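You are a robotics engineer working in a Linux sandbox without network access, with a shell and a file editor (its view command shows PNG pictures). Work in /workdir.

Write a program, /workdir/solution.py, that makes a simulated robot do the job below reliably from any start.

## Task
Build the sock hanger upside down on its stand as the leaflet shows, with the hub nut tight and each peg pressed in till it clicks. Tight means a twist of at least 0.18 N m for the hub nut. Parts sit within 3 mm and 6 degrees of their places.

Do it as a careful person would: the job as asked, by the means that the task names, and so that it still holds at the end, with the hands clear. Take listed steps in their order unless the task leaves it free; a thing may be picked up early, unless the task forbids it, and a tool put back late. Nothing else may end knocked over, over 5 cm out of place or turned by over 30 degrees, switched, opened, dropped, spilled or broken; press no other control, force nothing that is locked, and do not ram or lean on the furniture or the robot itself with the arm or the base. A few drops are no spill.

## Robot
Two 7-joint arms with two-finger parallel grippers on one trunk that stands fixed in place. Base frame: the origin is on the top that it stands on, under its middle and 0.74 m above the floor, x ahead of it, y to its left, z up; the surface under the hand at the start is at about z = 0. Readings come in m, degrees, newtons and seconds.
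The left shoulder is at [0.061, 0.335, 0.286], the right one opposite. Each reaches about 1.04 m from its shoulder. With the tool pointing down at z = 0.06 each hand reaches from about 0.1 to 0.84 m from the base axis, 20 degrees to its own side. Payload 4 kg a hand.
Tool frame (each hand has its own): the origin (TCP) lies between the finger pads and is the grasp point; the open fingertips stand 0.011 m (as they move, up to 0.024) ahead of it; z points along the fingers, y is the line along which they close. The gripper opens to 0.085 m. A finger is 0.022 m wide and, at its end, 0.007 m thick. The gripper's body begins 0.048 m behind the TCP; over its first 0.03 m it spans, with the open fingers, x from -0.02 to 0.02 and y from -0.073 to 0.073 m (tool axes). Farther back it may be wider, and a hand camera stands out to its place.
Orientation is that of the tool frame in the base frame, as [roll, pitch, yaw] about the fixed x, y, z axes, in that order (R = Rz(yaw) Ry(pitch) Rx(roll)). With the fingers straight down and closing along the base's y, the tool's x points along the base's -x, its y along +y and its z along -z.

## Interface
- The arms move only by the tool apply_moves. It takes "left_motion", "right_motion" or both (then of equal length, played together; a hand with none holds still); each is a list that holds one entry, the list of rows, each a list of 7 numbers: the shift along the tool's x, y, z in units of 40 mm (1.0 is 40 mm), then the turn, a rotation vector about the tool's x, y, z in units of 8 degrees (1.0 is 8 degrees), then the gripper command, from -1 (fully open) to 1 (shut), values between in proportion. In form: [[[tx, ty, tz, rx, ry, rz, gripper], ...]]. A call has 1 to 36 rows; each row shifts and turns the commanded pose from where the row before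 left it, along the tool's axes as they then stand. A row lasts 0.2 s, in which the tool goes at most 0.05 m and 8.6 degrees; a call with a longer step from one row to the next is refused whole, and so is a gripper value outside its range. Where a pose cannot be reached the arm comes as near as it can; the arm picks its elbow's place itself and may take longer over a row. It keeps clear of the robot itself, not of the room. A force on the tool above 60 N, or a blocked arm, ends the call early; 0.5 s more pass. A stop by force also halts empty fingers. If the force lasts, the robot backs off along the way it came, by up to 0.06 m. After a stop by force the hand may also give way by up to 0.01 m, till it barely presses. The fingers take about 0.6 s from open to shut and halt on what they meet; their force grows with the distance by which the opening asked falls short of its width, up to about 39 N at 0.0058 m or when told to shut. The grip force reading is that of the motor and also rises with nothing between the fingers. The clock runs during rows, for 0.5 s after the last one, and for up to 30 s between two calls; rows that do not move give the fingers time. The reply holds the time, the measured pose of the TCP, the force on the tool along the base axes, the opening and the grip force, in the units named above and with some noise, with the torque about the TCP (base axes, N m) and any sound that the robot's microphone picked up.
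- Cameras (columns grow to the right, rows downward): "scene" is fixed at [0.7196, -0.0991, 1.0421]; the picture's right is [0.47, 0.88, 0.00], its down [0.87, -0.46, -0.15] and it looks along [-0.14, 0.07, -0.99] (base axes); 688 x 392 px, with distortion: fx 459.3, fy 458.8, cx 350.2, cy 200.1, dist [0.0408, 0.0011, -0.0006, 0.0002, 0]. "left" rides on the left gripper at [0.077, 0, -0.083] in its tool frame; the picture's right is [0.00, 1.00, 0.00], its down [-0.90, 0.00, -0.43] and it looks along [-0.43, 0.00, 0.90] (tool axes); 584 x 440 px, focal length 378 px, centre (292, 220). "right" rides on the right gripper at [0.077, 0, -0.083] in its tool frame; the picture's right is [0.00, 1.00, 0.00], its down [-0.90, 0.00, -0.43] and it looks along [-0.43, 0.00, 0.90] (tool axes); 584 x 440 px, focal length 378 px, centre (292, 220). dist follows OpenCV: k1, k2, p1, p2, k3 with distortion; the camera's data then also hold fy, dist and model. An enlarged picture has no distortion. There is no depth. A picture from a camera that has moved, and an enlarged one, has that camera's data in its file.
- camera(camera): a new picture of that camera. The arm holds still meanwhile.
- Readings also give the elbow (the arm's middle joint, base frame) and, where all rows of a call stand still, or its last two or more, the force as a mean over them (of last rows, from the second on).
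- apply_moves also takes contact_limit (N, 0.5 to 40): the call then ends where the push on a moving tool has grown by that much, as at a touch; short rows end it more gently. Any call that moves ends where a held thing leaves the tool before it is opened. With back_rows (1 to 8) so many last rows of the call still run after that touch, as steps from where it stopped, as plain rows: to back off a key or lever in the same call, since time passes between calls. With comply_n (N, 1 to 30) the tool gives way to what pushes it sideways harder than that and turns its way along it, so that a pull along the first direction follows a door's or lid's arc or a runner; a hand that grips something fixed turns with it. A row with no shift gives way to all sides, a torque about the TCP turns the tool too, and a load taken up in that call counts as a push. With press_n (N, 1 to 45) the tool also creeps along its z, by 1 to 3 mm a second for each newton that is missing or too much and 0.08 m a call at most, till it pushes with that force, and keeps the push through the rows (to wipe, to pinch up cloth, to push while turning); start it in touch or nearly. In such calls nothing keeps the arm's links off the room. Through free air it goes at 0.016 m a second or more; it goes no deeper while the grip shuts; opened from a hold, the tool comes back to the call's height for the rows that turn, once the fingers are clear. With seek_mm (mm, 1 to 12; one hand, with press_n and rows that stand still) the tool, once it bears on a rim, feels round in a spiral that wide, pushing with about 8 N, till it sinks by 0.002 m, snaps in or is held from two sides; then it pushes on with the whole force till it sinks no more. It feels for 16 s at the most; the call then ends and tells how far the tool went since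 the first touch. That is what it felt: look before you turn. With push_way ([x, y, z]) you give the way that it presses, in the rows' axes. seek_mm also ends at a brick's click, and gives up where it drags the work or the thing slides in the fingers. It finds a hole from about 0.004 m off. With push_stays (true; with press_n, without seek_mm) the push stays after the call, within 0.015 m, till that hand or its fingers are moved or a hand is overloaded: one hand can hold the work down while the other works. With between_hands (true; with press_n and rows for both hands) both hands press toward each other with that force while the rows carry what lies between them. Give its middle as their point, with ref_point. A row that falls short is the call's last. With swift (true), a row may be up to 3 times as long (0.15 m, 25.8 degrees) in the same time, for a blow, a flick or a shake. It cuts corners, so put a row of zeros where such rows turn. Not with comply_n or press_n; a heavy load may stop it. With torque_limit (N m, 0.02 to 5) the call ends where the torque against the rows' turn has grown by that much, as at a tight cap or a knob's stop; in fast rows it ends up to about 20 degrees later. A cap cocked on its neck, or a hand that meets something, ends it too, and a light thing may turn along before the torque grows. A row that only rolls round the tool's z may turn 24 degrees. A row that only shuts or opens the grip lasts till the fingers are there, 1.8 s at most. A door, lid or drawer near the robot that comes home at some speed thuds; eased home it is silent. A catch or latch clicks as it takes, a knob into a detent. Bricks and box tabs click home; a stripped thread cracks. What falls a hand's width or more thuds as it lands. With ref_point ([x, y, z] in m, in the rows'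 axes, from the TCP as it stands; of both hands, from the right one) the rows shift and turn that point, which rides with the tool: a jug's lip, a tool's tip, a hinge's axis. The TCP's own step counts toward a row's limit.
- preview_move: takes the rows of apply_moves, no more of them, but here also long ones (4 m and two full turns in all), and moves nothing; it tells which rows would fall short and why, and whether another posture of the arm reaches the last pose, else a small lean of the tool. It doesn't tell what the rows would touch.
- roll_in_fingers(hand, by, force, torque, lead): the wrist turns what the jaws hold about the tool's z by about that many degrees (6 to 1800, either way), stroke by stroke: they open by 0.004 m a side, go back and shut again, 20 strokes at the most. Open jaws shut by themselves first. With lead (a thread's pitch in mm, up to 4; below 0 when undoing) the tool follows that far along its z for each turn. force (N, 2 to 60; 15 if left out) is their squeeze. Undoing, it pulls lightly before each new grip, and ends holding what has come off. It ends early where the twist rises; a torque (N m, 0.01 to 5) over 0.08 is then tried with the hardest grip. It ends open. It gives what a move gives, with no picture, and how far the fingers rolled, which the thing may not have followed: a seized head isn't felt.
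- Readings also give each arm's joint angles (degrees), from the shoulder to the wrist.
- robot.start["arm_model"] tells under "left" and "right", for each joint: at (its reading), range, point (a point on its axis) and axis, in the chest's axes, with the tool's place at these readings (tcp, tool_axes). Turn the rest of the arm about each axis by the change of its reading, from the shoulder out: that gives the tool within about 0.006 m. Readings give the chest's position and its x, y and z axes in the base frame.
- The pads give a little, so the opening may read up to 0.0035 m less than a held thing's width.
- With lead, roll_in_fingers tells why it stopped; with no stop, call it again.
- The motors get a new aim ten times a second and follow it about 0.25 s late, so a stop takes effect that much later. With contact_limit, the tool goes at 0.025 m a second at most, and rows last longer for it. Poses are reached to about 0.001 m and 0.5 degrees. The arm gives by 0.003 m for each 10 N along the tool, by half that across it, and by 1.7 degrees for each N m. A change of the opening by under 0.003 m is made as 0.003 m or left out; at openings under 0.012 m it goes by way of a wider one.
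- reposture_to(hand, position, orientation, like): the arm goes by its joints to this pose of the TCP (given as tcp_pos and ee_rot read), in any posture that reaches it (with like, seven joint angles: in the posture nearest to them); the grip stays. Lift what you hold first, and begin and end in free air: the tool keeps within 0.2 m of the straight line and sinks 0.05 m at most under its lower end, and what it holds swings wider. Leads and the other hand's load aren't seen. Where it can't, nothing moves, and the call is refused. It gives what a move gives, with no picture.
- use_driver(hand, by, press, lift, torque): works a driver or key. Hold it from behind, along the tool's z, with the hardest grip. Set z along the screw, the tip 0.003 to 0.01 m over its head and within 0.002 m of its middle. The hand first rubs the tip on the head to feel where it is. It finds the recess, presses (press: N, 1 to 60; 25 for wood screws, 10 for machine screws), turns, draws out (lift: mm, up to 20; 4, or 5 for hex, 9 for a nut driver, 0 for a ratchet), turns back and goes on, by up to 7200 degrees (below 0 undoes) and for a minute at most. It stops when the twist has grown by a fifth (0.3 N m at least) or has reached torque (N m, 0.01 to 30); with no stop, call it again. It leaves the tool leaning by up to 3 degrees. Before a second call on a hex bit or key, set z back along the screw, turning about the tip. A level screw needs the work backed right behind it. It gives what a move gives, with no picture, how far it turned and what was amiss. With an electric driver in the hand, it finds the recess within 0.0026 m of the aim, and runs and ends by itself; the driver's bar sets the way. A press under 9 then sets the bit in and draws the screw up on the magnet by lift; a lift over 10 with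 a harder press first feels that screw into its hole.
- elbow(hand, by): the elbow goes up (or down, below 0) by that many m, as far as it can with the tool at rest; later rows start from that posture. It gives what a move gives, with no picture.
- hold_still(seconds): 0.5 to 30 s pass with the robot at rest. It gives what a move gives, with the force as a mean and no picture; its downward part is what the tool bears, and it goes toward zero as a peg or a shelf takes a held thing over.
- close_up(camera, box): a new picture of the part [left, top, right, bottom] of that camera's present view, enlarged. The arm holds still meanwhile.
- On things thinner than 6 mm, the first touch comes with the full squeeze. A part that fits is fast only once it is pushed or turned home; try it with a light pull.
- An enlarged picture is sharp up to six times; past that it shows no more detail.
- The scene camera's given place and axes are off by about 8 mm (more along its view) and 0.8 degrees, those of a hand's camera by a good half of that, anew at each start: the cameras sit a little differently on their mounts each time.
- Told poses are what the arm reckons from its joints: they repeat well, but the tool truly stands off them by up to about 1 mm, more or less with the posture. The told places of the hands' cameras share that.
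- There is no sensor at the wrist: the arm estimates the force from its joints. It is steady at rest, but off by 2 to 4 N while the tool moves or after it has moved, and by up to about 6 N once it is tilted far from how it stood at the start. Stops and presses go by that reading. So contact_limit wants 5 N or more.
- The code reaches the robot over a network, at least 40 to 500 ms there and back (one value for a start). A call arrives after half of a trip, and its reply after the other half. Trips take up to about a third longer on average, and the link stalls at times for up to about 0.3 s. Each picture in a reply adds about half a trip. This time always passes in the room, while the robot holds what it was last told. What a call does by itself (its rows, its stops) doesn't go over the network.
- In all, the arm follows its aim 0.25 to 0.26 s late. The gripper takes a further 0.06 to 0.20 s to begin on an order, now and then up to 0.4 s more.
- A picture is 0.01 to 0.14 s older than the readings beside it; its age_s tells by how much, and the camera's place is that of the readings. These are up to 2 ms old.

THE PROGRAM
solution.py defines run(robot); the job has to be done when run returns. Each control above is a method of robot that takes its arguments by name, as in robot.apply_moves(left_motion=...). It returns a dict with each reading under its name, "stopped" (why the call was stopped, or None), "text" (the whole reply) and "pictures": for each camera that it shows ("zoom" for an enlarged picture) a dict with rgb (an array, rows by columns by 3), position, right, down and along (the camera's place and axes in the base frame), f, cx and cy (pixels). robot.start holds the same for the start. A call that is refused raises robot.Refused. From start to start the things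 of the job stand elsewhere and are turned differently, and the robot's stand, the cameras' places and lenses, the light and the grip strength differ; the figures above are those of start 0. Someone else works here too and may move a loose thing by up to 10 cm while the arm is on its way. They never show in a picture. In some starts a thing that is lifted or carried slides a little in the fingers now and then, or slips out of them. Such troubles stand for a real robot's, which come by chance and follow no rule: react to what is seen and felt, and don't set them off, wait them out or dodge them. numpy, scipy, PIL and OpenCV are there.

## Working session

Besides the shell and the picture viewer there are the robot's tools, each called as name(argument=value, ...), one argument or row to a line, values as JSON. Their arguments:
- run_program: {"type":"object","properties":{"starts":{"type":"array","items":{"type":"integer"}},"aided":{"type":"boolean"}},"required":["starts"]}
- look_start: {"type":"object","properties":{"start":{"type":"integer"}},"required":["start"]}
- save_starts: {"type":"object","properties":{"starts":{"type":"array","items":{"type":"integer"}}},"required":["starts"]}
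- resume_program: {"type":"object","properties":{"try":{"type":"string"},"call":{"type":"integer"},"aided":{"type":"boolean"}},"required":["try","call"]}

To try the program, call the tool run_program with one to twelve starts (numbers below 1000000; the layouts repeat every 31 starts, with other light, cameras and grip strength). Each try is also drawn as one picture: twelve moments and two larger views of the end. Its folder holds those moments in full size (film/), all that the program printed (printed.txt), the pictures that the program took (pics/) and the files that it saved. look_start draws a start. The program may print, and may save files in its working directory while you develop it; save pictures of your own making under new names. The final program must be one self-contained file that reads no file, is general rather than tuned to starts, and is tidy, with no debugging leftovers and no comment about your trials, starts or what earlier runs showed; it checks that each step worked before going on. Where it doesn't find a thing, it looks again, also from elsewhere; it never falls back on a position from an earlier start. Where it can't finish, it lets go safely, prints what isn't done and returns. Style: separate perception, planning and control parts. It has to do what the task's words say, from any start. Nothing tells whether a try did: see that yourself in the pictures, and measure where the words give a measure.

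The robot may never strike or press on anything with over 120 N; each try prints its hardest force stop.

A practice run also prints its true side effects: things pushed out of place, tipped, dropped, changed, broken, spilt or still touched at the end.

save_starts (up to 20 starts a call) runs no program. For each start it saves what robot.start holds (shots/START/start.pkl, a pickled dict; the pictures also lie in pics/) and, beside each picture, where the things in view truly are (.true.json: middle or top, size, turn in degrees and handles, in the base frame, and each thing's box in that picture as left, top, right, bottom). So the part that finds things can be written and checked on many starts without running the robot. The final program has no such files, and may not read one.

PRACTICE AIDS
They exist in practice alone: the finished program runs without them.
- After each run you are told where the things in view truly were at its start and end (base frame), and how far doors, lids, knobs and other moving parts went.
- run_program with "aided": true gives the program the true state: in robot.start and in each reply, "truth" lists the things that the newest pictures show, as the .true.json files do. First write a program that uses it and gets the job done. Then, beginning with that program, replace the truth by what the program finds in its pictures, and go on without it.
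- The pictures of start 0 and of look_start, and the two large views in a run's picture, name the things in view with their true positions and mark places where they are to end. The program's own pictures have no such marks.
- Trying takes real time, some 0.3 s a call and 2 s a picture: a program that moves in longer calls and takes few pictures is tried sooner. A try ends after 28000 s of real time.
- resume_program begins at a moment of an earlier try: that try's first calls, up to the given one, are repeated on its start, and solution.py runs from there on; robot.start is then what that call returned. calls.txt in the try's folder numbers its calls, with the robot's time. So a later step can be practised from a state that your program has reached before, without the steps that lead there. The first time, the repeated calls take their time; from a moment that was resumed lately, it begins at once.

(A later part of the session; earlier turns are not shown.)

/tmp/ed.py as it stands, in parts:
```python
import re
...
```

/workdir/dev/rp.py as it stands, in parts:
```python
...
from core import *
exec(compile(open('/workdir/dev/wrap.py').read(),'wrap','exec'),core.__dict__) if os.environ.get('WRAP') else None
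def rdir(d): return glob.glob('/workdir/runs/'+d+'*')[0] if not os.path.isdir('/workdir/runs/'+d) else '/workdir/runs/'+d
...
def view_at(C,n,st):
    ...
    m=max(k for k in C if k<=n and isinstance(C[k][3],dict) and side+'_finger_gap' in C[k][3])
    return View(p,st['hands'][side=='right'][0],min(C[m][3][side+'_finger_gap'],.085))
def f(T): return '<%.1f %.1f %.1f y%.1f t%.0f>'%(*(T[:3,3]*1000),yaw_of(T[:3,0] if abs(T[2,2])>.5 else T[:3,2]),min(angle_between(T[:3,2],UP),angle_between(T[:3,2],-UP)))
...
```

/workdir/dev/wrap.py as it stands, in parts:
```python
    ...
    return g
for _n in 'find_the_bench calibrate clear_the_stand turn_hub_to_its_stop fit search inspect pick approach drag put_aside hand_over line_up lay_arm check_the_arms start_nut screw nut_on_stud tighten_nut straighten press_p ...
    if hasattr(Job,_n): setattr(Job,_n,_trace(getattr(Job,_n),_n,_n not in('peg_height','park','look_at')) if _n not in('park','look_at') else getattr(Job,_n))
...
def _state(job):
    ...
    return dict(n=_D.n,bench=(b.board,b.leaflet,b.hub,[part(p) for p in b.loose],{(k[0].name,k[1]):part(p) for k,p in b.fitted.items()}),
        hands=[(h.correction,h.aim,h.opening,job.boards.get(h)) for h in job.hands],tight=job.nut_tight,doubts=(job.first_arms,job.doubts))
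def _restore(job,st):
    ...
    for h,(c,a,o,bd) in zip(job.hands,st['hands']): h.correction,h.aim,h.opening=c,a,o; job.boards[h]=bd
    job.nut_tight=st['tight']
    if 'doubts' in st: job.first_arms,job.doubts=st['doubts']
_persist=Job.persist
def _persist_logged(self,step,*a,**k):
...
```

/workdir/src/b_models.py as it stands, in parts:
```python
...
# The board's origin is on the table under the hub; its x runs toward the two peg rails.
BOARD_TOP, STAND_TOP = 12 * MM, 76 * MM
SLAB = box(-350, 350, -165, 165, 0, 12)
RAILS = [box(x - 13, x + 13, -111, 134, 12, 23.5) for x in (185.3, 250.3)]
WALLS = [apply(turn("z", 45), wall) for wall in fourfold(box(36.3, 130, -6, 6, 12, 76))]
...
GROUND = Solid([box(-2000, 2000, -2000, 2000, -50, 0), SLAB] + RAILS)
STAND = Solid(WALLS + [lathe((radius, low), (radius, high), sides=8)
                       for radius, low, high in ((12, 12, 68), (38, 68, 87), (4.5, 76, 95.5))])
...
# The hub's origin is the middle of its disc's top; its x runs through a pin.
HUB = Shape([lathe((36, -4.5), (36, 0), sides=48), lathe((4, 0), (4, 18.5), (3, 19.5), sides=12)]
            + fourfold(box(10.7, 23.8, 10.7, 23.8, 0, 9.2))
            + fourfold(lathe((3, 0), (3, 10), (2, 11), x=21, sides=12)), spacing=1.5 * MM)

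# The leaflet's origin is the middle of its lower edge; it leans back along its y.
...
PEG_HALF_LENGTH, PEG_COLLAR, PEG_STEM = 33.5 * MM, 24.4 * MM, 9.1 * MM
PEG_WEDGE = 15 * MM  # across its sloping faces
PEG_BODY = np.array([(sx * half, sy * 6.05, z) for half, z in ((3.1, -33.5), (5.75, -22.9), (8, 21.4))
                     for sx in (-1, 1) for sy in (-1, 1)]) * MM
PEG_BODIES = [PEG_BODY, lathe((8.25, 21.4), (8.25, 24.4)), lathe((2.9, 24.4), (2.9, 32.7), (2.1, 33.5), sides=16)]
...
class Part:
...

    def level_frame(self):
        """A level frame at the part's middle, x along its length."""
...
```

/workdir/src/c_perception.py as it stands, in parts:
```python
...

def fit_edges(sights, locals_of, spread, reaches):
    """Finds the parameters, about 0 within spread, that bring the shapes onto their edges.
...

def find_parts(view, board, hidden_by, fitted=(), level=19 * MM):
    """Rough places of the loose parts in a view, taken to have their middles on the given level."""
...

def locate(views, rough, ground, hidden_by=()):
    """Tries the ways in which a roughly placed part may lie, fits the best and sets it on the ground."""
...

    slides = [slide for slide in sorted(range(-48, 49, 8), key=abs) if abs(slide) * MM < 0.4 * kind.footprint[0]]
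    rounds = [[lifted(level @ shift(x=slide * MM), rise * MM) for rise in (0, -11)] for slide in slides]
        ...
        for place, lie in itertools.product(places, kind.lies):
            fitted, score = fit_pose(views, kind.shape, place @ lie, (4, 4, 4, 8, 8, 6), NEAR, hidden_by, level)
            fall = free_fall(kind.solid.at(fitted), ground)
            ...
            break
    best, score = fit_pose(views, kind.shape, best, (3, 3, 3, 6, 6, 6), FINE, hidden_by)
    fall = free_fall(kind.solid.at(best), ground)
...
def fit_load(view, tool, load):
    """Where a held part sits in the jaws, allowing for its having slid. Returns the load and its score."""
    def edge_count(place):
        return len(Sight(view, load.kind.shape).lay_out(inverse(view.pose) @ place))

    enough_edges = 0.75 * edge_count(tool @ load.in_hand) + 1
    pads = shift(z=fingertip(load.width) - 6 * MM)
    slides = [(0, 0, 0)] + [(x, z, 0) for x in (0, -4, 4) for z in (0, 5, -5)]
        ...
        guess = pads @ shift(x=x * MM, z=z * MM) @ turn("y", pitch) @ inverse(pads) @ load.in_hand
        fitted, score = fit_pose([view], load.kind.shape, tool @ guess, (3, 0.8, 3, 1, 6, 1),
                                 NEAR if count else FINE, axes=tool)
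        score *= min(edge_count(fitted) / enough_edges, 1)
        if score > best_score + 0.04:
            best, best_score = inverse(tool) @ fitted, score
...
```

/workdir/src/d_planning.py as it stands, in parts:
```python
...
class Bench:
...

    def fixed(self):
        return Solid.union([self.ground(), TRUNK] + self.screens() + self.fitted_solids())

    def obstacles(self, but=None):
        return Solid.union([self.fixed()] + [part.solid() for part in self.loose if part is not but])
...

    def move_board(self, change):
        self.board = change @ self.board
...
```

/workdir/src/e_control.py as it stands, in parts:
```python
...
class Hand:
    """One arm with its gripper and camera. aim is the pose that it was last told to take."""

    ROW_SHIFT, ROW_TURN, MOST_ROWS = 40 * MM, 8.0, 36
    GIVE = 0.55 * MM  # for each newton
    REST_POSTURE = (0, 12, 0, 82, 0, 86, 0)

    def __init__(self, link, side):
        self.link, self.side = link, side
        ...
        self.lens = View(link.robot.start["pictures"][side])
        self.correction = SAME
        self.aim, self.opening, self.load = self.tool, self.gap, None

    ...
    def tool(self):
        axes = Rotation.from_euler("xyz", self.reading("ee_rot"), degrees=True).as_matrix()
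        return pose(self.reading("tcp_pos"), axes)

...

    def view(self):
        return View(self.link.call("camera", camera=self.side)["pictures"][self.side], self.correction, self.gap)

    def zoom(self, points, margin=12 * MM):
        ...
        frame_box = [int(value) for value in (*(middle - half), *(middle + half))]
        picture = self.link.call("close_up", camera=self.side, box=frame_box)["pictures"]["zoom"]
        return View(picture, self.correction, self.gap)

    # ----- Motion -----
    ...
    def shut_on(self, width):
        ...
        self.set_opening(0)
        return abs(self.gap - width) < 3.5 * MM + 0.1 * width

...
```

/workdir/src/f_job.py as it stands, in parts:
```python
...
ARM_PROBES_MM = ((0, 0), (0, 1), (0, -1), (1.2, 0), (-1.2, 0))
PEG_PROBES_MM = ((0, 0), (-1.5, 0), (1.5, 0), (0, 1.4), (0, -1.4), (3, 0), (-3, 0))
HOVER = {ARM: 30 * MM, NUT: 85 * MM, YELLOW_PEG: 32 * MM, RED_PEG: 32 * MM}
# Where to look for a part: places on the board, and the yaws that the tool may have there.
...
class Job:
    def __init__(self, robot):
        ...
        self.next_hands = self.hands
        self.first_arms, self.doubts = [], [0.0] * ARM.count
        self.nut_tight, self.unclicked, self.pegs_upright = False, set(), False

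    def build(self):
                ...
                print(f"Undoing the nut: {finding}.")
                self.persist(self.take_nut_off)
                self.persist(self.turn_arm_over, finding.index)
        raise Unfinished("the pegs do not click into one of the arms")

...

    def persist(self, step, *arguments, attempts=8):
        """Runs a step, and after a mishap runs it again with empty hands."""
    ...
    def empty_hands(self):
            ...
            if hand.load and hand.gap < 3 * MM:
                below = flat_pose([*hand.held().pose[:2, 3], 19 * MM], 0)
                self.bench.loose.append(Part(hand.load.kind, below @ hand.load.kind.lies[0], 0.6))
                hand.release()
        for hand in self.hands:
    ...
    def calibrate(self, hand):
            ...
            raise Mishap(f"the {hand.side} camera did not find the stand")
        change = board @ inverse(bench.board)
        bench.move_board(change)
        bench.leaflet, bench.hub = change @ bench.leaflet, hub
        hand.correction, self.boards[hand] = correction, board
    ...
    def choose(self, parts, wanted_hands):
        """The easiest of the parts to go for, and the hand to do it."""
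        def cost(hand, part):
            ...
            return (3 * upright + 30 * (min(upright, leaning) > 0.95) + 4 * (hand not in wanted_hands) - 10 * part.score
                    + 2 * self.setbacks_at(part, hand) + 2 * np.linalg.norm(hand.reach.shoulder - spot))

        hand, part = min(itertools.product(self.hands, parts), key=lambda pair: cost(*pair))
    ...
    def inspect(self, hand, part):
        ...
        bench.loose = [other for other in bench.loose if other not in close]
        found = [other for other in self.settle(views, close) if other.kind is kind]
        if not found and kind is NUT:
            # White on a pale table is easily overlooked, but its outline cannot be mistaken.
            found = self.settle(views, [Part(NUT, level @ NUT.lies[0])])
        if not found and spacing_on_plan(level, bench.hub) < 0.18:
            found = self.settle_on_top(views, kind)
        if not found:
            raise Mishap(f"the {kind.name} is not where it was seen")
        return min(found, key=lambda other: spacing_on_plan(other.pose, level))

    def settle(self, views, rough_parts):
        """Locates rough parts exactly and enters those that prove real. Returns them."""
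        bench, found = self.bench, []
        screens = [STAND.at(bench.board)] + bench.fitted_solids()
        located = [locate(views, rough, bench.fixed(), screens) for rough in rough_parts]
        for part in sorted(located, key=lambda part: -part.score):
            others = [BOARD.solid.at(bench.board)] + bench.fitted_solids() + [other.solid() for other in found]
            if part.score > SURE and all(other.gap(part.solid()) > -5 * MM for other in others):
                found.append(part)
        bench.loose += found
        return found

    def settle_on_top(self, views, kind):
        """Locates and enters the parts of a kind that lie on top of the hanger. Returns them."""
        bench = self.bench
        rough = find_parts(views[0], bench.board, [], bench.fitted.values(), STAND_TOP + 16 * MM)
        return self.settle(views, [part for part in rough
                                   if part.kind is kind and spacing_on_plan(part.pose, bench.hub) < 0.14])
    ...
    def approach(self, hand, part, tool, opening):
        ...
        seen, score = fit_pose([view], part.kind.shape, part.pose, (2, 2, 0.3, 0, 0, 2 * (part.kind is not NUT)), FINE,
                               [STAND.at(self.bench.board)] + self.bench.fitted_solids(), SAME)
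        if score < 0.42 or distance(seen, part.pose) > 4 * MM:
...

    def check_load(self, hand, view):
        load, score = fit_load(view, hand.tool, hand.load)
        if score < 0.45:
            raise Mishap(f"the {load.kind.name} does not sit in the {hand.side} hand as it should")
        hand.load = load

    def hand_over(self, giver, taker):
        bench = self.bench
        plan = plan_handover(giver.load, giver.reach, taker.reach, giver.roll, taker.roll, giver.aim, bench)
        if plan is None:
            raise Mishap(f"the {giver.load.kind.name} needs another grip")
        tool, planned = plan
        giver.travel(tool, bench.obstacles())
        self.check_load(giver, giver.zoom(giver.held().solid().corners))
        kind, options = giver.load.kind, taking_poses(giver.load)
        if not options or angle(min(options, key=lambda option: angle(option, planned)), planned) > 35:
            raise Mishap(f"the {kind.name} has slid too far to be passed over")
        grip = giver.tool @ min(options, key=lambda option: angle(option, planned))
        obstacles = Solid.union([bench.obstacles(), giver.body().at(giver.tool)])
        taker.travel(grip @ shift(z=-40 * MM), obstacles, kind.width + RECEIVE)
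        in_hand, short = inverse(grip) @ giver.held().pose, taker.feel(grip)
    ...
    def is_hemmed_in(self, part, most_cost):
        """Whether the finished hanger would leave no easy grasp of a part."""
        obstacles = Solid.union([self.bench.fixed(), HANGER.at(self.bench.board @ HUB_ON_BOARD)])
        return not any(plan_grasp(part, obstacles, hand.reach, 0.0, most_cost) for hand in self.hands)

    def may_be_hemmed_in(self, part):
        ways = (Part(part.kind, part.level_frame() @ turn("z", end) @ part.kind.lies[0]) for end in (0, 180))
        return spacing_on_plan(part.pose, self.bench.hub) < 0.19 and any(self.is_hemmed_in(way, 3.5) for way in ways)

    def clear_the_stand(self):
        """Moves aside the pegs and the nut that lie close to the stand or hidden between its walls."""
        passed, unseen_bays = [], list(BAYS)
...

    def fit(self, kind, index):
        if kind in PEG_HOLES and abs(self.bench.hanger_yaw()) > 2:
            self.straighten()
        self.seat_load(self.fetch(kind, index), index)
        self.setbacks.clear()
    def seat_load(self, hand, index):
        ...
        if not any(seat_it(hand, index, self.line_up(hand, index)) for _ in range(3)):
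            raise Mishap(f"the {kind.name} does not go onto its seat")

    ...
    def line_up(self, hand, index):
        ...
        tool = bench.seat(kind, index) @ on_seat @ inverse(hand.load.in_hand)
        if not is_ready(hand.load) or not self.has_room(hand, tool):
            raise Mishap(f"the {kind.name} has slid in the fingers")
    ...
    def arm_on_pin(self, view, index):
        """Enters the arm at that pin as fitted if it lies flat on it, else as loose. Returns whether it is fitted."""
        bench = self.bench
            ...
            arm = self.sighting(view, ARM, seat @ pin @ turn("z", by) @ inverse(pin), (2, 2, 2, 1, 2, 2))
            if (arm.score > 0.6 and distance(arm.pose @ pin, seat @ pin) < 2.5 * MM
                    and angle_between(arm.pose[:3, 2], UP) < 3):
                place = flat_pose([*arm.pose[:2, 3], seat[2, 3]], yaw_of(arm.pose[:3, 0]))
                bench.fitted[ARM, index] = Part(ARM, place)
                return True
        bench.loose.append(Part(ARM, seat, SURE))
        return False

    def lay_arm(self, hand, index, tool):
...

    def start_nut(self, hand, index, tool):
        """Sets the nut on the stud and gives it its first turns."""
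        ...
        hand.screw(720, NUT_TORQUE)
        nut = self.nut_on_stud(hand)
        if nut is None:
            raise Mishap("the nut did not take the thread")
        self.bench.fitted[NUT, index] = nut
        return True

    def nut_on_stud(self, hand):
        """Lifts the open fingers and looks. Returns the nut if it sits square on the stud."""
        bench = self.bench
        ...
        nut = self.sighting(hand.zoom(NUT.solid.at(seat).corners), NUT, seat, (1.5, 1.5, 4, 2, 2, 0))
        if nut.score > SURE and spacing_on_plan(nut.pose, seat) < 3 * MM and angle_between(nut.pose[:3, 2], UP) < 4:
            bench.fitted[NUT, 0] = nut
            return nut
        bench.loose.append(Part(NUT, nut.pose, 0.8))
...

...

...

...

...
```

```bash
cd /workdir; cp -r src /tmp/src_before_A; cat > /tmp/e1.py <<'EOF'
exec(open('/tmp/ed.py').read())
# ---- models
sub(B,'''HUB = Shape([lathe((36, -4.5), (36, 0), sides=48), lathe((4, 0), (4, 18.5), (3, 19.5), sides=12)]
            + fourfold(box(10.7, 23.8, 10.7, 23.8, 0, 9.2))
            + fourfold(lathe((3, 0), (3, 10), (2, 11), x=21, sides=12)), spacing=1.5 * MM)
''','''HUB_BED = Solid([lathe((36, -4.5), (36, 0), sides=48)] + fourfold(box(10.7, 23.8, 10.7, 23.8, 0, 9.2)))
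HUB = Shape([*HUB_BED.corners, lathe((4, 0), (4, 18.5), (3, 19.5), sides=12)]
            + fourfold(lathe((3, 0), (3, 10), (2, 11), x=21, sides=12)), spacing=1.5 * MM)
''')
sub(B,'''PEG_WEDGE = 15 * MM  # across its sloping faces
''','''PEG_WEDGE = 15 * MM  # across its sloping faces
FLANK_GAP = 13.3 * MM  # jaws that hold a peg by its flanks stand no wider
''')
sub(B,'''    def level_frame(self):''','''    def lies_high(self):
        """Whether it lies on top of the stand or the hanger."""
        return self.pose[2, 3] > STAND_TOP - 20 * MM

    def level_frame(self):''')
# ---- perception
sub(C,'''def fit_edges(sights''','''def edge_count(view, shape, place, hidden_by=()):
    return len(Sight(view, shape, hidden_by).lay_out(inverse(view.pose) @ place))


def fit_edges(sights''')
sub(C,'''    slides = [slide for slide in sorted(range(-48, 49, 8)''','''    def fit(guess, spread, reaches, axes=None):
        place, score = fit_pose(views, kind.shape, guess, spread, reaches, hidden_by, axes)
        in_sight, in_all = (edge_count(views[0], kind.shape, place, screens) for screens in (hidden_by, ()))
        return place, score * min(in_sight / (0.4 * in_all + 1), 1)

    slides = [slide for slide in sorted(range(-48, 49, 8)''')
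sub(C,'''fit_pose(views, kind.shape, place @ lie, (4, 4, 4, 8, 8, 6), NEAR, hidden_by, level)''','''fit(place @ lie, (4, 4, 4, 8, 8, 6), NEAR, level)''')
sub(C,'''fit_pose(views, kind.shape, best, (3, 3, 3, 6, 6, 6), FINE, hidden_by)''','''fit(best, (3, 3, 3, 6, 6, 6), FINE)''')
sub(C,'''    def edge_count(place):
        return len(Sight(view, load.kind.shape).lay_out(inverse(view.pose) @ place))

    enough_edges = 0.75 * edge_count(tool @ load.in_hand) + 1
''','''    shape = load.kind.shape
    enough_edges = 0.75 * edge_count(view, shape, tool @ load.in_hand) + 1
''')
sub(C,'''        fitted, score = fit_pose([view], load.kind.shape, tool @ guess, (3, 0.8, 3, 1, 6, 1),
                                 NEAR if count else FINE, axes=tool)
        score *= min(edge_count(fitted) / enough_edges, 1)
''','''        fitted, score = fit_pose([view], shape, tool @ guess, (3, 0.8, 3, 1, 6, 1), NEAR if count else FINE, axes=tool)
        score *= min(edge_count(view, shape, fitted) / enough_edges, 1)
''')
# ---- planning
sub(D,'''    def obstacles(self, but=None):''','''    def supports(self):
        """What a loose part may rest on, true to shape."""
        return Solid.union([self.ground(), BOARD.solid.at(self.board), HUB_BED.at(self.hub), EASEL.at(self.leaflet)]
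                           + self.fitted_solids())

    def obstacles(self, but=None):''')
sub(D,'''    def move_board(self, change):''','''    def take_as_fitted(self, part):
        """Enters an arm that lies flat on a pin, or the nut that sits on the stud. Returns whether it does."""
        if part.kind is NUT:
            seat = self.seat(NUT, 0)
            if spacing_on_plan(part.pose, seat) < 6 * MM and angle_between(part.pose[:3, 2], UP) < 8:
                self.fitted[NUT, 0] = part
                return True
        elif part.kind is ARM and angle_between(part.pose[:3, 2], UP) < 3:
            pin = shift(x=PIN_HOLE * MM)
            for index in range(ARM.count):
                seat = self.seat(ARM, index)
                if distance(part.pose @ pin, seat @ pin) < 4.5 * MM and angle(part.pose, seat) < 15:
                    place = flat_pose([*part.pose[:2, 3], seat[2, 3]], yaw_of(part.pose[:3, 0]))
                    self.fitted[ARM, index] = Part(ARM, place)
                    return True
        return False

    def suspect(self, kind, place):
        """Notes that a part may have come to lie below a place, on the hanger or on the board."""
        level = ON_HANGER if spacing_on_plan(place, self.hub) < 0.14 else ON_BOARD
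        self.loose.append(Part(kind, flat_pose([*place[:2, 3], level], yaw_of(place[:3, 0])) @ kind.lies[0], 0.72))

    def move_board(self, change):''')
sub(B,'''BOARD_TOP, STAND_TOP = 12 * MM, 76 * MM
''','''BOARD_TOP, STAND_TOP = 12 * MM, 76 * MM
ON_BOARD, ON_HANGER = 19 * MM, 90 * MM  # about where the middle of a loose part lies
''')
sub(C,'''fitted=(), level=19 * MM):''','''fitted=(), level=ON_BOARD):''')
# ---- control
sub(E,'''        self.correction = SAME
        self.aim,''','''        self.correction, self.offset = SAME, np.zeros(3)
        self.aim,''')
sub(E,'''    """One arm with its gripper and camera. aim is the pose that it was last told to take."""
''','''    """One arm with its gripper and camera.

    aim: the pose that it was last told to take.
    correction: how the camera sits on its mount.
    offset: what must be added to the places that this arm reckons, to agree with the other arm.
    """
''')
sub(E,'''        return pose(self.reading("tcp_pos"), axes)''','''        return pose(self.reading("tcp_pos") + self.offset, axes)''')
sub(E,'''    def view(self):
        return View(self.link.call("camera", camera=self.side)["pictures"][self.side], self.correction, self.gap)
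''','''    def view_of(self, picture):
        return View({**picture, "position": picture["position"] + self.offset}, self.correction, self.gap)

    def view(self):
        return self.view_of(self.link.call("camera", camera=self.side)["pictures"][self.side])
''')
sub(E,'''        picture = self.link.call("close_up", camera=self.side, box=frame_box)["pictures"]["zoom"]
        return View(picture, self.correction, self.gap)
''','''        return self.view_of(self.link.call("close_up", camera=self.side, box=frame_box)["pictures"]["zoom"])
''')
sub(E,'''< 3.5 * MM + 0.1 * width''','''< 4.5 * MM + 0.1 * width''')
# ---- job
sub(F,'''        change = board @ inverse(bench.board)
        bench.move_board(change)
        bench.leaflet,''','''        if self.boards:
            hand.offset = (bench.board - board)[:3, 3]
            hand.aim, board, hub = (pose(hand.offset) @ place for place in (hand.aim, board, hub))
        change = board @ inverse(bench.board)
        bench.move_board(change)
        bench.leaflet,''')
sub(F,'''                below = flat_pose([*hand.held().pose[:2, 3], 19 * MM], 0)
                self.bench.loose.append(Part(hand.load.kind, below @ hand.load.kind.lies[0], 0.6))
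''','''                self.bench.suspect(hand.load.kind, hand.held().pose)
''')
sub(F,'''                self.persist(self.take_nut_off)
                self.persist(self.turn_arm_over, finding.index)
''','''                self.undo_the_nut()
                self.persist(self.turn_arm_over, finding.index)
''')
sub(F,'''    def persist(self, step''','''    def undo_the_nut(self):
        for _ in range(3):
            self.persist(self.take_nut_off)
            self.persist(self.clear_the_stand, attempts=14)
            if (NUT, 0) not in self.bench.fitted:
                return
        raise Unfinished("the nut does not come off")

    def persist(self, step''')
sub(F,'''        """The easiest of the parts to go for, and the hand to do it."""''','''        """The easiest of the parts to go for, and the hand to do it. One on top of the hanger comes first."""''')
sub(F,'''                    + 2 * self.setbacks_at(part, hand) + 2 * np.linalg.norm(hand.reach.shoulder - spot))''',
'''                    + 2 * self.setbacks_at(part, hand) + 2 * np.linalg.norm(hand.reach.shoulder - spot)
                    - 25 * part.lies_high())''')
sub(F,'''        found = [other for other in self.settle(views, close) if other.kind is kind]
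        if not found and kind is NUT:
            # White on a pale table is easily overlooked, but its outline cannot be mistaken.
            found = self.settle(views, [Part(NUT, level @ NUT.lies[0])])
        if not found and spacing_on_plan(level, bench.hub) < 0.18:
            found = self.settle_on_top(views, kind)
        if not found:
            raise Mishap(f"the {kind.name} is not where it was seen")
        return min(found, key=lambda other: spacing_on_plan(other.pose, level))

    def settle(self, views, rough_parts):
        """Locates rough parts exactly and enters those that prove real. Returns them."""
        bench, found = self.bench, []
        screens = [STAND.at(bench.board)] + bench.fitted_solids()
        located = [locate(views, rough, bench.fixed(), screens) for rough in rough_parts]
        for part in sorted(located, key=lambda part: -part.score):
            others = [BOARD.solid.at(bench.board)] + bench.fitted_solids() + [other.solid() for other in found]
            if part.score > SURE and all(other.gap(part.solid()) > -5 * MM for other in others):
                found.append(part)
        bench.loose += found
        return found

    def settle_on_top(self, views, kind):
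        """Locates and enters the parts of a kind that lie on top of the hanger. Returns them."""
        bench = self.bench
        rough = find_parts(views[0], bench.board, [], bench.fitted.values(), STAND_TOP + 16 * MM)
''','''        found = self.settle_on_top(views, kind) if part.lies_high() else []
        below = [other for other in close if not other.lies_high() and not (found and other.kind is kind)]
        found += [other for other in self.settle(views, below) if other.kind is kind]
        if not found and kind is NUT:
            # White on a pale table is easily overlooked, but its outline cannot be mistaken.
            found = self.settle(views, [Part(NUT, level @ NUT.lies[0])])
        if not found and not part.lies_high() and spacing_on_plan(level, bench.hub) < 0.18:
            found = self.settle_on_top(views, kind)
        found = [other for other in found if other in bench.loose]
        if not found:
            raise Mishap(f"no loose {kind.name} lies where one was expected")
        return min(found, key=lambda other: spacing_on_plan(other.pose, level))

    def settle(self, views, rough_parts):
        """Locates rough parts exactly and enters those that prove real, as loose or as fitted. Returns them."""
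        bench, found = self.bench, []
        supports, screens = bench.supports(), bench.close_screens()
        located = [locate(views, rough, supports, screens) for rough in rough_parts]
        for part in sorted(located, key=lambda part: -part.score):
            if (part.score > SURE and is_at_rest(part, supports)
                    and all(other.solid().gap(part.solid()) > -5 * MM for other in found)):
                found.append(part)
        bench.loose += [part for part in found if not bench.take_as_fitted(part)]
        return found

    def settle_on_top(self, views, kind):
        """Locates and enters the parts of a kind that lie on top of the hanger. Returns them."""
        bench = self.bench
        rough = find_parts(views[0], bench.board, [], bench.fitted.values(), ON_HANGER)
''')
sub(C,'''def locate(views, rough''','''def is_at_rest(part, ground):
    """Whether a part can lie so: not sunk into the ground and, if it lies high, not afloat."""
    fall = free_fall(part.solid(), ground.near(part.pose[:3, 3], 0.15))
    return fall > (-5 * MM if part.kind in PEG_HOLES else -3 * MM) and (fall < 9 * MM or not part.lies_high())


def locate(views, rough''')
sub(D,'''    def fixed(self):''','''    def close_screens(self):
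        """What may hide some of a part's edges, true to shape."""
        return [WALLS_ONLY.at(self.board), HUB.solid.at(self.hub)] + self.fitted_solids()

    def fixed(self):''')
sub(F,'''                               [STAND.at(self.bench.board)] + self.bench.fitted_solids(), SAME)''','''                               self.bench.close_screens(), SAME)''')
sub(B,'''STAND = Solid(WALLS + [''','''WALLS_ONLY = Solid(WALLS + [lathe((12, 12), (12, 68), sides=8)])
STAND = Solid(WALLS + [''')
sub(F,'''    def check_load(self, hand, view):
        load, score = fit_load(view, hand.tool, hand.load)
        if score < 0.45:
''','''    def check_load(self, hand, view):
        """Follows the load in the jaws. Where their opening says that a peg has rolled, the picture decides."""
        held = hand.load
        load, score = fit_load(view, hand.tool, held)
        if held.kind in PEG_HOLES and (hand.gap > FLANK_GAP) != (held.width > FLANK_GAP):
            width = PEG_WEDGE if hand.gap > FLANK_GAP else held.kind.width
            rolled, its_score = fit_load(view, hand.tool, Load(held.kind, held.in_hand @ turn("z", 90), width))
            if its_score > score - 0.04:
                load, score = rolled, its_score
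        if score < 0.45:
''')
sub(F,'''    def hand_over(self, giver, taker):
        bench = self.bench
        plan = plan_handover(giver.load, giver.reach, taker.reach, giver.roll, taker.roll, giver.aim, bench)
        if plan is None:
            raise Mishap(f"the {giver.load.kind.name} needs another grip")
        tool, planned = plan
        giver.travel(tool, bench.obstacles())
        self.check_load(giver, giver.zoom(giver.held().solid().corners))
        kind, options = giver.load.kind, taking_poses(giver.load)
        if not options or angle(min(options, key=lambda option: angle(option, planned)), planned) > 35:
            raise Mishap(f"the {kind.name} has slid too far to be passed over")
        grip = giver.tool @ min(options, key=lambda option: angle(option, planned))
        obstacles = Solid.union([bench.obstacles(), giver.body().at(giver.tool)])
''','''    def hold_out(self, giver, taker):
        """Brings the load between the hands and looks at it. Returns the tool pose that takes it."""
        for _ in range(2):
            plan = plan_handover(giver.load, giver.reach, taker.reach, giver.roll, taker.roll, giver.aim, self.bench)
            if plan is None:
                break
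            tool, planned = plan
            giver.travel(tool, self.obstacles())
            self.check_load(giver, giver.zoom(giver.held().solid().corners))
            options = [option for option in taking_poses(giver.load) if angle(option, planned) < 35]
            if options:
                return giver.tool @ options[0]
        raise Mishap(f"the {giver.load.kind.name} needs another grip")

    def hand_over(self, giver, taker):
        kind, grip = giver.load.kind, self.hold_out(giver, taker)
        obstacles = Solid.union([self.obstacles(), giver.body().at(giver.tool)])
''')
sub(F,'''        return spacing_on_plan(part.pose, self.bench.hub) < 0.19 and any(self.is_hemmed_in(way, 3.5) for way in ways)
''','''        return spacing_on_plan(part.pose, self.bench.hub) < 0.19 and any(self.is_hemmed_in(way, 3.5) for way in ways)
''')
sub(F,'''        """Whether the finished hanger would leave no easy grasp of a part."""
        obstacles = Solid.union([self.bench.fixed(), HANGER.at(self.bench.board @ HUB_ON_BOARD)])
        return not any(plan_grasp(part, obstacles, hand.reach, 0.0, most_cost) for hand in self.hands)
''','''        """Whether a part lies in the finished hanger's place, or would be hard to grasp beside it."""
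        obstacles = Solid.union([self.bench.fixed(), HANGER.at(self.bench.board @ HUB_ON_BOARD)])
        return part.lies_high() or not any(plan_grasp(part, obstacles, hand.reach, 0.0, most_cost)
                                           for hand in self.hands)
''')
sub(F,'''        """Moves aside the pegs and the nut that lie close to the stand or hidden between its walls."""''',
'''        """Moves aside the pegs and the nut that lie on or close to the stand, or hidden between its walls."""''')
sub(F,'''    def fit(self, kind, index):
        if kind in PEG_HOLES''','''    def fit(self, kind, index):
        if (kind, index) in self.bench.fitted:
            return
        if kind in PEG_HOLES''')
sub(F,'''            raise Mishap(f"the {kind.name} does not go onto its seat")''','''            self.bench.suspect(kind, self.bench.seat(kind, index))
            raise Lost(f"the {kind.name} does not go onto its seat")''')
sub(F,'''        if not is_ready(hand.load) or not self.has_room(hand, tool):''','''        is_askew = kind in PEG_HOLES and hand.gap > FLANK_GAP
        if is_askew or not is_ready(hand.load) or not self.has_room(hand, tool):''')
sub(F,'''        """Enters the arm at that pin as fitted if it lies flat on it, else as loose. Returns whether it is fitted."""''',
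'''        """Looks whether an arm lies flat on that pin, and enters what it finds."""''')
sub(F,'''            if (arm.score > 0.6 and distance(arm.pose @ pin, seat @ pin) < 2.5 * MM
                    and angle_between(arm.pose[:3, 2], UP) < 3):
                place = flat_pose([*arm.pose[:2, 3], seat[2, 3]], yaw_of(arm.pose[:3, 0]))
                bench.fitted[ARM, index] = Part(ARM, place)
                return True
        bench.loose.append(Part(ARM, seat, SURE))
        return False
''','''            if arm.score > 0.6 and bench.take_as_fitted(arm):
                return True
        bench.suspect(ARM, seat)
        return False
''')
sub(F,'''        nut = self.nut_on_stud(hand)
        if nut is None:
            raise Mishap("the nut did not take the thread")
        self.bench.fitted[NUT, index] = nut
        return True
''','''        if self.nut_on_stud(hand) is None:
            raise Lost("the nut did not take the thread")
        return True
''')
sub(F,'''Returns the nut if it sits square on the stud."""''','''Returns the nut if it sits on the stud."""''')
sub(F,'''        if nut.score > SURE and spacing_on_plan(nut.pose, seat) < 3 * MM and angle_between(nut.pose[:3, 2], UP) < 4:
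            bench.fitted[NUT, 0] = nut
            return nut
        bench.loose.append(Part(NUT, nut.pose, 0.8))
        return None
''','''        if nut.score > SURE and bench.take_as_fitted(nut):
            return nut
        bench.suspect(NUT, seat)
        return None
''')
sub(F,'''                return
        raise Mishap("the nut does not come tight")
''','''                return
        self.take_nut_off()
        raise Lost("the nut does not come tight")
''')
sub(F,'''        self.nut_tight = False
        for _ in range(8):
''','''        self.nut_tight = False
        self.take_stock()
        for _ in range(8):
''')
sub(F,'''PEG_PROBES_MM = ((0, 0), (-1.5, 0), (1.5, 0), (0, 1.4), (0, -1.4), (3, 0), (-3, 0))
''','''PEG_PROBES_MM = ((0.5, 0), (1.2, -1.5), (1.2, 1.5), (2.3, 0), (-1.6, 0), (-0.8, -1.6), (-0.8, 1.6), (-3.2, 0))
''')
old=open(F).read(); a=old.index('    def find_hole('); b=old.index('    def push_on_peg(')
open(F,'w').write(old[:a]+'''    def find_hole(self, hand, tool):
        """Touches down with the stem till it sinks into the hole. Returns the peg's height over its seat, or None.

        A picture tells depth only roughly. A stem that touches early is farther along the camera's
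        line of sight than it seemed, so the search goes on from nearer to the camera.
        """
        def touch(probe):
            over = pose(toward_camera[:3, :2] @ probe * MM) @ tool
            hand.slide(shift(z=PEG_STEM + 7 * MM) @ over, exact=True)
            return hand.feel(shift(z=-PEG_STEM) @ over, 2 * PEG_STEM + 4 * MM) - PEG_STEM

        sight = (tool @ CAMERA_ON_TOOL)[:3, 3] - apply(tool @ hand.load.in_hand, PEG_HALF_LENGTH * UP)
        toward_camera, probe = turn("z", yaw_of(sight)), (0, 0)
        heights = {probe: touch(probe)}
        ahead = np.clip((heights[probe] - PEG_STEM) / MM * np.hypot(*sight[:2]) / sight[2], 0, 2)
        untried = [(x + ahead, y) for x, y in PEG_PROBES_MM]
        while heights[probe] > (sunk := max(PEG_STEM - 0.6 * MM, max(heights.values()) - 1.6 * MM)):
            probe = min(heights, key=heights.get)
            if heights[probe] > sunk:
                if not untried:
                    hand.slide(shift(z=HOVER[hand.load.kind]) @ tool)
                    return None
                probe = untried.pop(0)
            heights[probe] = touch(probe)
        return heights[probe]

'''+old[b:])
sub(F,'''        touched_at = self.find_hole(hand, tool, bench.seat(kind, index))
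        clicked''','''        touched_at = self.find_hole(hand, tool)
        if touched_at is None:
            return False
        clicked''')
sub(F,'''                if sunk and (YELLOW_PEG, index) not in bench.fitted:
                    raise UpsideDown(index)
''','''                self.silent_pushes[index] += sunk and (YELLOW_PEG, index) not in bench.fitted
                if self.silent_pushes[index] == 2:
                    self.silent_pushes[index] = 0
                    raise UpsideDown(index)
''')
sub(F,'''        self.first_arms, self.doubts = [], [0.0] * ARM.count
''','''        self.first_arms, self.doubts, self.silent_pushes = [], [0.0] * ARM.count, [0] * ARM.count
''')
sub(F,'''            bench.loose.append(peg)
            raise Mishap(f"the {kind.name} is not in its hole")''','''            bench.suspect(kind, peg.pose)
            raise Lost(f"the {kind.name} is not in its hole")''')
sub(F,'''        if not clicked:
            self.unclicked.add((kind, index))
''','''        self.unclicked.discard((kind, index))
        if not clicked:
            self.unclicked.add((kind, index))
''')
sub(F,'''                    bench.loose.append(bench.fitted.pop((pegs[0].kind, index)))
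''','''                    bench.suspect(pegs[0].kind, bench.fitted.pop((pegs[0].kind, index)).pose)
''')
W='/workdir/dev/wrap.py'
sub(W,"tight=job.nut_tight,","tight=job.nut_tight,offsets=[h.offset for h in job.hands],")
sub(W,"    job.nut_tight=st['tight']\n","    job.nut_tight=st['tight']\n    for h,o in zip(job.hands,st.get('offsets',[])): h.offset=o\n")
sub(W,"hand_over line_up","hand_over hold_out undo_the_nut line_up")
sub('/workdir/dev/rp.py',"    return View(p,st['hands']","    if 'offsets' in st: p=dict(p,position=np.add(p['position'],st['offsets'][side=='right']))\n    return View(p,st['hands']")
EOF
python /tmp/e1.py; python dev/lint.py; python --version; grep -n "def taking_poses" -A12 src/d_planning.py | head -14
```

```text
unused top ['run']
unused def run
unused local start_nut {'index'}
long []
Python 3.13.15
280:def taking_poses(load):
281-    """Poses, in the holding tool's frame, from which the other hand can take the load ready to be fitted."""
282-    holder = Solid.union([gripper(load.width), gripper(load.width + RELEASE)])
283-    taker = Solid.union([gripper(load.kind.width), gripper(load.kind.width + RECEIVE)])
284-    options = []
285-    for tool in (load.in_hand @ grip for grip in load.kind.grips):
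286-        if (angle_between(tool[:3, 2], UP) > 50 and all(angle(tool, option) > 1 for option in options)
287-                and holder.gap(taker.at(tool)) > 0.5 * MM):
288-            options.append(tool)
289-    return options
290-
291-
292-def detour_cost(load):
```

```bash
cd /workdir; sed -i 's/def start_nut(self, hand, index, tool)/def start_nut(self, hand, _index, tool)/' src/f_job.py; cat > /tmp/ontop.py <<'EOF'
import sys; sys.path.insert(0,'/workdir/dev')
from rp import *
def trial(d,n,hubyaw,idx,high,level_xy=None):
    C=calls(d); bench,st=bench_at(d,n); side=C[n][2]['camera']
    views=[view_at(C,n,st),view_at(C,n+1,st)]
    bench.board=st['hands'][side=='right'][3]
    hub=flat_pose(bench.board[:3,3]+STAND_TOP*UP,hubyaw); bench.move_hanger(hub@inverse(bench.hub))
    bench.fitted.pop((ARM,idx),None); bench.loose=[]
    job=Job.__new__(Job); job.bench=bench; job.setbacks=[]
    bench.suspect(ARM,bench.seat(ARM,idx)); part=bench.loose[0]
    if not high: part.pose=shift(z=-.071)@part.pose
    def home_in(hand,part): job.note(views[0]); return views[0],part.level_frame()
    job.home_in=home_in
    class H: zoom=staticmethod(lambda *a:views[1])
    t=time.time()
    try: r=job.inspect(H,part); r='loose '+f(r.pose)+' %.2f'%r.score
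    except Mishap as e: r=str(e)
    print(d,n,'high' if high else 'low',r,'| fitted:',f(bench.fitted[ARM,idx].pose) if (ARM,idx) in bench.fitted else None,'| loose',[(p.kind.name,f(p.pose)) for p in bench.loose if spacing_on_plan(p.pose,hub)<.15],'%.1fs'%(time.time()-t),flush=True)
print(len(HUB.starts))
for high in (1,0):
    trial('024_start18',150,130,2,high); trial('024_start18',341,134.5,2,high)
    for n in (488,500,512): trial('024_start16',n,130 if n==488 else 134,2,high)
EOF
python /tmp/ontop.py
```

```text
492
024_start18 150 high no loose arm lies where one was expected | fitted: <551.3 33.4 83.2 y-50.5 t0> | loose [('yellow peg', '<503.3 222.5 20.3 y-96.2 t87>')] 2.3s
024_start18 341 high no loose arm lies where one was expected | fitted: <553.3 36.2 83.2 y-46.7 t0> | loose [('yellow peg', '<503.3 222.5 20.3 y-96.2 t87>')] 2.3s
024_start16 488 high no loose arm lies where one was expected | fitted: <554.2 -160.9 80.1 y-45.9 t0> | loose [('hub nut', '<504.2 9.3 11.1 y89.8 t0>'), ('yellow peg', '<391.8 -102.5 17.2 y-174.2 t87>'), ('yellow peg', '<503.7 -175.9 18.1 y89.4 t89>')] 3.2s
024_start16 500 high loose <556.3 -158.8 80.7 y-45.4 t3> 0.96 | fitted: None | loose [('yellow peg', '<375.8 -100.0 17.2 y173.8 t87>'), ('arm', '<556.3 -158.8 80.7 y-45.4 t3>'), ('yellow peg', '<503.2 -175.7 18.1 y89.4 t89>')] 4.4s
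024_start16 512 high no loose arm lies where one was expected | fitted: <561.3 -153.6 80.1 y-37.8 t0> | loose [('hub nut', '<506.2 9.3 11.1 y89.8 t0>'), ('yellow peg', '<391.8 -104.3 17.2 y179.8 t87>'), ('yellow peg', '<503.7 -175.8 17.8 y89.2 t88>')] 10.3s
024_start18 150 low no loose arm lies where one was expected | fitted: <551.3 33.4 83.2 y-50.5 t0> | loose [('yellow peg', '<503.3 222.5 20.3 y-96.2 t87>')] 14.0s
024_start18 341 low no loose arm lies where one was expected | fitted: <553.3 36.2 83.2 y-46.7 t0> | loose [('yellow peg', '<503.3 222.5 20.3 y-96.2 t87>')] 7.9s
024_start16 488 low loose <569.3 -190.9 21.8 y-136.2 t87> 0.65 | fitted: None | loose [('hub nut', '<504.2 9.3 11.1 y89.8 t0>'), ('yellow peg', '<391.8 -102.5 17.2 y-174.2 t87>'), ('yellow peg', '<503.7 -175.9 18.1 y89.4 t89>'), ('arm', '<569.3 -190.9 21.8 y-136.2 t87>')] 7.8s
024_start16 500 low loose <556.3 -158.8 80.7 y-45.4 t3> 0.96 | fitted: None | loose [('yellow peg', '<375.8 -100.0 17.2 y173.8 t87>'), ('yellow peg', '<503.2 -175.7 18.1 y89.4 t89>'), ('arm', '<556.3 -158.8 80.7 y-45.4 t3>')] 10.4s
024_start16 512 low no loose arm lies where one was expected | fitted: <561.3 -153.6 80.1 y-37.8 t0> | loose [('hub nut', '<506.2 9.3 11.1 y89.8 t0>'), ('yellow peg', '<391.8 -104.3 17.2 y179.8 t87>'), ('yellow peg', '<503.7 -175.8 17.8 y89.2 t88>')] 15.2s
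```

```bash
cd /workdir/dev; (timeout 560 python fake.py 3 > /tmp/f1.txt 2>&1 & timeout 560 python fake.py 5t > /tmp/f2.txt 2>&1; wait); tail -32 /tmp/f1.txt | cut -c1-160; tail -40 /tmp/f2.txt | cut -c1-160
```

```text
[0 0s] ==== start 3
[81 156s] Fitted arm 1 of 4.
[97 176s] Fitted arm 2 of 4.
[114 203s] Fitted arm 3 of 4.
[125 219s]    !! call 125 right q7 -189
[125 219s]    !! call 125 right q7 -200
[125 219s]    !! call 125 right q7 -200
[127 223s]    !! call 127 right q7 -200
[127 223s]    !! call 127 right q7 -200
[129 226s]    !! call 129 right q7 -200
[130 227s]    !! call 130 right q7 -200
[130 227s]    !! call 130 right q7 -200
[131 228s] Fitted arm 4 of 4.
[132 228s]    !! call 132 right q7 -192
[132 228s]    !! call 132 right q7 -185
[150 291s] Fitted hub nut 1 of 1.
[166 387s] The hub nut is tight.
[224 492s] Fitted yellow peg 1 of 4.
[250 541s] Fitted yellow peg 2 of 4.
[276 588s] Fitted yellow peg 3 of 4.
[301 630s] Fitted yellow peg 4 of 4.
[327 676s] Fitted red peg 1 of 4.
[352 719s] Fitted red peg 2 of 4.
[378 765s] Fitted red peg 3 of 4.
[404 814s] Fitted red peg 4 of 4.
[415 833s] The sock hanger is built.
calls 415, t 833, cpu 108
[415 833s] calls 415 t 833 cpu 77 pics 111 seated 13
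[339 792s] Trying again: the yellow peg has moved.
[348 814s] Trying again: the yellow peg has moved.
[357 835s] Trying again: the yellow peg has moved.
[363 851s]    ** call 363 moved yellow peg
[397 913s] Fitted yellow peg 1 of 4.
[415 942s]    ** call 415 moved red peg
[419 948s]    ** call 419 moved yellow peg
[422 955s] Fitted yellow peg 2 of 4.
[434 973s]    ** call 434 slid
[436 977s]    ** call 436 slid
[448 999s] Fitted yellow peg 3 of 4.
[474 1048s] Fitted yellow peg 4 of 4.
[491 1081s]    ** call 491 slid
[497 1091s]    ** call 497 slid
[510 1107s]    ** call 510 slid
[514 1113s]    ** call 514 slid
[514 1113s]    !! call 514 right load hits arm3
[514 1113s]    !! call 514 right load hits arm3
[519 1118s]    ** call 519 slid
[524 1126s]    ** call 524 slid
[526 1129s] Trying again: the red peg does not go onto its seat.
[529 1138s]    ** call 529 dropped red peg
[549 1173s]    ** call 549 dropped red peg
[551 1176s] Trying again: the right hand missed the red peg.
[569 1209s]    ** call 569 slid
[578 1227s] Fitted red peg 1 of 4.
[582 1233s]    ** call 582 moved red peg
[583 1237s] Trying again: the red peg has moved.
[609 1283s] Fitted red peg 2 of 4.
[610 1283s]    ** call 610 moved red peg
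[634 1326s] Fitted red peg 3 of 4.
[655 1364s]    ** call 655 slid
[656 1366s]    ** call 656 dropped red peg
[656 1368s] Trying again: the red peg slipped out of the right hand.
[661 1376s] Trying again: no loose red peg lies where one was expected.
[673 1417s] Trying again: the red peg had to be drawn clear first.
[699 1473s] Fitted red peg 4 of 4.
[710 1495s] The sock hanger is built.
calls 710, t 1495, cpu 325
[710 1495s] calls 710 t 1495 cpu 261 pics 215 seated 13
```

```bash
cd /workdir/dev; head -60 /tmp/f2.txt | grep -v q7 | cut -c1-120 | head -50; ls -dt ../runs/fake* | head -2; ./tr fake5t 318 366 170 | grep -v "# [LR] mv" | head -70
```

```text
[0 0s] ==== start 5t
[30 52s]    ** call 30 moved yellow peg
[45 92s] Trying again: the yellow peg had to be drawn clear first.
[79 159s]    ** call 79 moved arm
[81 162s]    ** call 81 moved arm
[83 164s]    ** call 83 dropped arm
[83 170s] Trying again: the arm slipped out of the right hand.
[88 177s] Trying again: no loose arm lies where one was expected.
[103 206s]    ** call 103 slid
[105 208s] Fitted arm 1 of 4.
[119 227s]    ** call 119 slid
[121 229s] Trying again: the arm does not lie true on its pin.
[129 253s] Trying again: the arm had to be drawn clear first.
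[139 271s] Trying again: the arm needs another grip.
[140 271s]    ** call 140 dropped arm
[140 275s] Trying again: the arm slipped out of the left hand.
[158 301s] Fitted arm 2 of 4.
[167 313s]    ** call 167 slid
[174 322s] Fitted arm 3 of 4.
[190 356s] Trying again: the fingers missed the arm.
[199 385s] Trying again: the arm had to be drawn clear first.
[206 402s] Trying again: the arm had to be drawn clear first.
[215 425s] Trying again: the arm had to be drawn clear first.
[226 461s] Trying again: the fingers missed the arm.
[231 467s]    ** call 231 moved yellow peg
[243 499s] Fitted arm 4 of 4.
[263 566s] Fitted hub nut 1 of 1.
[279 661s] The hub nut is tight.
[308 717s] Trying again: the yellow peg had to be drawn clear first.
[312 725s]    ** call 312 moved yellow peg
[316 734s] Trying again: the yellow peg has moved.
[321 746s] Trying again: the yellow peg has moved.
[330 769s] Trying again: the yellow peg has moved.
[339 792s] Trying again: the yellow peg has moved.
[348 814s] Trying again: the yellow peg has moved.
[357 835s] Trying again: the yellow peg has moved.
[363 851s]    ** call 363 moved yellow peg
[397 913s] Fitted yellow peg 1 of 4.
[415 942s]    ** call 415 moved red peg
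[419 948s]    ** call 419 moved yellow peg
[422 955s] Fitted yellow peg 2 of 4.
[434 973s]    ** call 434 slid
[436 977s]    ** call 436 slid
[448 999s] Fitted yellow peg 3 of 4.
[474 1048s] Fitted yellow peg 4 of 4.
[491 1081s]    ** call 491 slid
[497 1091s]    ** call 497 slid
[510 1107s]    ** call 510 slid
[514 1113s]    ** call 514 slid
[514 1113s]    !! call 514 right load hits arm3
../runs/fake6
../runs/fake11t
318 739.4 # camera left
318 739.4 fit_pose -> (<505.0 -10.0 -0.0 y90.0 t0>, 1)
318 739.4 find_parts -> (yellow<409.7 -41.5 19.1 y-132.0 t87> s0.88, yellow<372.5 93.9 19.1 y102.0 t87> s0.39)
319 739.4 # close_up left box=(150, 73, 432, 286)
319 739.4 locate -> yellow<413.2 -37.3 19.3 y50.0 t87> s0.76
319 739.4 inspect -> yellow<413.2 -37.3 19.3 y50.0 t87> s0.76
319 739.4 plan_grasp -> None
319 739.4 plan_grasp -> None
319 739.4 pick (left, yellow<413.2 -37.3 19.3 y50.0 t87> s0.76)
319 739.4 plan_grasp -> Grasp(<412.8 -37.9 32.2 y-40.0 t3> o76 w67 c5.8)
319 739.4 approach (left, yellow<413.2 -37.3 19.3 y50.0 t87> s0.76, <412.8 -37.9 32.2 y-40.0 t3>, 0.076)
321 746.2 # close_up left box=(168, 168, 415, 355)
321 746.2 fit_pose -> (<413.2 -37.3 19.3 y50.0 t87>, 0)
321 746.2 PRINT Trying again: the yellow peg has moved.
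321 746.2 clear_the_stand ()
321 746.2 plan_grasp -> None
321 746.2 plan_grasp -> None
321 746.2 plan_grasp -> Grasp(<372.1 116.2 39.5 y-96.0 t3> o26 w12 c1.4)
321 746.2 plan_grasp -> Grasp(<373.8 131.9 39.5 y-96.0 t3> o26 w12 c1.0)
321 746.2 plan_grasp -> Grasp(<370.7 102.5 41.8 y-78.0 t3> o26 w12 c1.2)
321 746.2 plan_grasp -> None
321 746.2 plan_grasp -> Grasp(<372.6 93.4 40.5 y102.0 t17> o26 w12 c2.4)
321 746.2 plan_grasp -> None
321 746.2 plan_grasp -> None
321 746.2 inspect (left, yellow<581.0 113.0 19.4 y140.2 t88> s0.82)
323 750.9 # camera left
323 750.9 fit_pose -> (<505.0 -10.0 -0.0 y90.0 t0>, 0.926)
323 750.9 find_parts -> (yellow<581.5 113.4 19.1 y138.0 t87> s0.88, yellow<652.2 147.9 19.1 y114.0 t87> s0.87, yellow<377.7 141.4 19.1 y132.0 t87> s0.40, red<489.0 207.8 
324 750.9 # close_up left box=(150, 73, 432, 286)
324 750.9 locate -> yellow<581.0 113.0 19.2 y140.1 t86> s0.87
324 750.9 locate -> yellow<651.0 148.0 19.3 y116.0 t87> s0.89
324 750.9 inspect -> yellow<581.0 113.0 19.2 y140.1 t86> s0.87
324 750.9 plan_grasp -> Grasp(<577.9 120.9 42.8 y-37.5 t14> o26 w12 c5.0)
324 750.9 plan_grasp -> None
324 750.9 plan_grasp -> None
325 757.1 inspect (right, yellow<413.2 -37.3 19.3 y50.0 t87> s0.76)
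327 762.1 # camera right
327 762.1 fit_pose -> (<505.0 -10.0 -0.0 y90.0 t0>, 1)
327 762.1 find_parts -> (yellow<409.6 -41.5 19.1 y-132.0 t87> s0.88, yellow<372.6 94.0 19.1 y102.0 t87> s0.39)
328 762.1 # close_up right box=(150, 73, 432, 286)
328 762.1 locate -> yellow<413.2 -37.3 19.3 y49.9 t87> s0.76
328 762.1 inspect -> yellow<413.2 -37.3 19.3 y49.9 t87> s0.76
328 762.1 plan_grasp -> None
328 762.1 plan_grasp -> None
328 762.1 pick (right, yellow<413.2 -37.3 19.3 y49.9 t87> s0.76)
328 762.1 plan_grasp -> Grasp(<412.8 -37.8 32.2 y-40.1 t3> o76 w67 c6.1)
328 762.1 approach (right, yellow<413.2 -37.3 19.3 y49.9 t87> s0.76, <412.8 -37.8 32.2 y-40.1 t3>, 0.076)
330 769.0 # close_up right box=(168, 169, 415, 355)
330 769.0 fit_pose -> (<413.2 -37.3 19.3 y49.9 t87>, 0)
330 769.0 PRINT Trying again: the yellow peg has moved.
330 769.0 clear_the_stand ()
330 769.0 plan_grasp -> Grasp(<372.1 116.2 39.5 y-96.0 t3> o26 w12 c1.4)
330 769.0 plan_grasp -> Grasp(<373.8 131.9 39.5 y-96.0 t3> o26 w12 c1.0)
330 769.0 plan_grasp -> None
330 769.0 plan_grasp -> None
330 769.0 plan_grasp -> Grasp(<370.7 102.6 41.8 y-78.0 t3> o26 w12 c1.2)
330 769.0 plan_grasp -> None
330 769.0 plan_grasp -> Grasp(<372.7 93.5 40.5 y102.0 t17> o26 w12 c2.4)
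330 769.0 plan_grasp -> None
330 769.0 plan_grasp -> None
330 769.0 inspect (right, yellow<581.0 113.0 19.2 y140.1 t86> s0.87)
332 773.7 # camera right
332 773.7 fit_pose -> (<505.0 -9.9 -0.0 y90.0 t0>, 0.9277)
332 773.7 find_parts -> (yellow<581.5 113.4 19.1 y138.0 t87> s0.88, yellow<652.2 147.9 19.1 y114.0 t87> s0.87, yellow<383.1 134.7 19.1 y162.0 t87> s0.40, red<489.0 207.9 
333 773.7 # close_up right box=(150, 73, 433, 286)
333 773.7 locate -> yellow<581.0 113.1 19.1 y140.0 t87> s0.88
333 773.7 locate -> yellow<651.0 148.0 19.3 y116.0 t87> s0.89
333 773.7 inspect -> yellow<581.0 113.1 19.1 y140.0 t87> s0.88
333 773.7 plan_grasp -> Grasp(<577.8 120.9 42.8 y-37.6 t14> o26 w12 c5.0)
333 773.7 plan_grasp -> None
```

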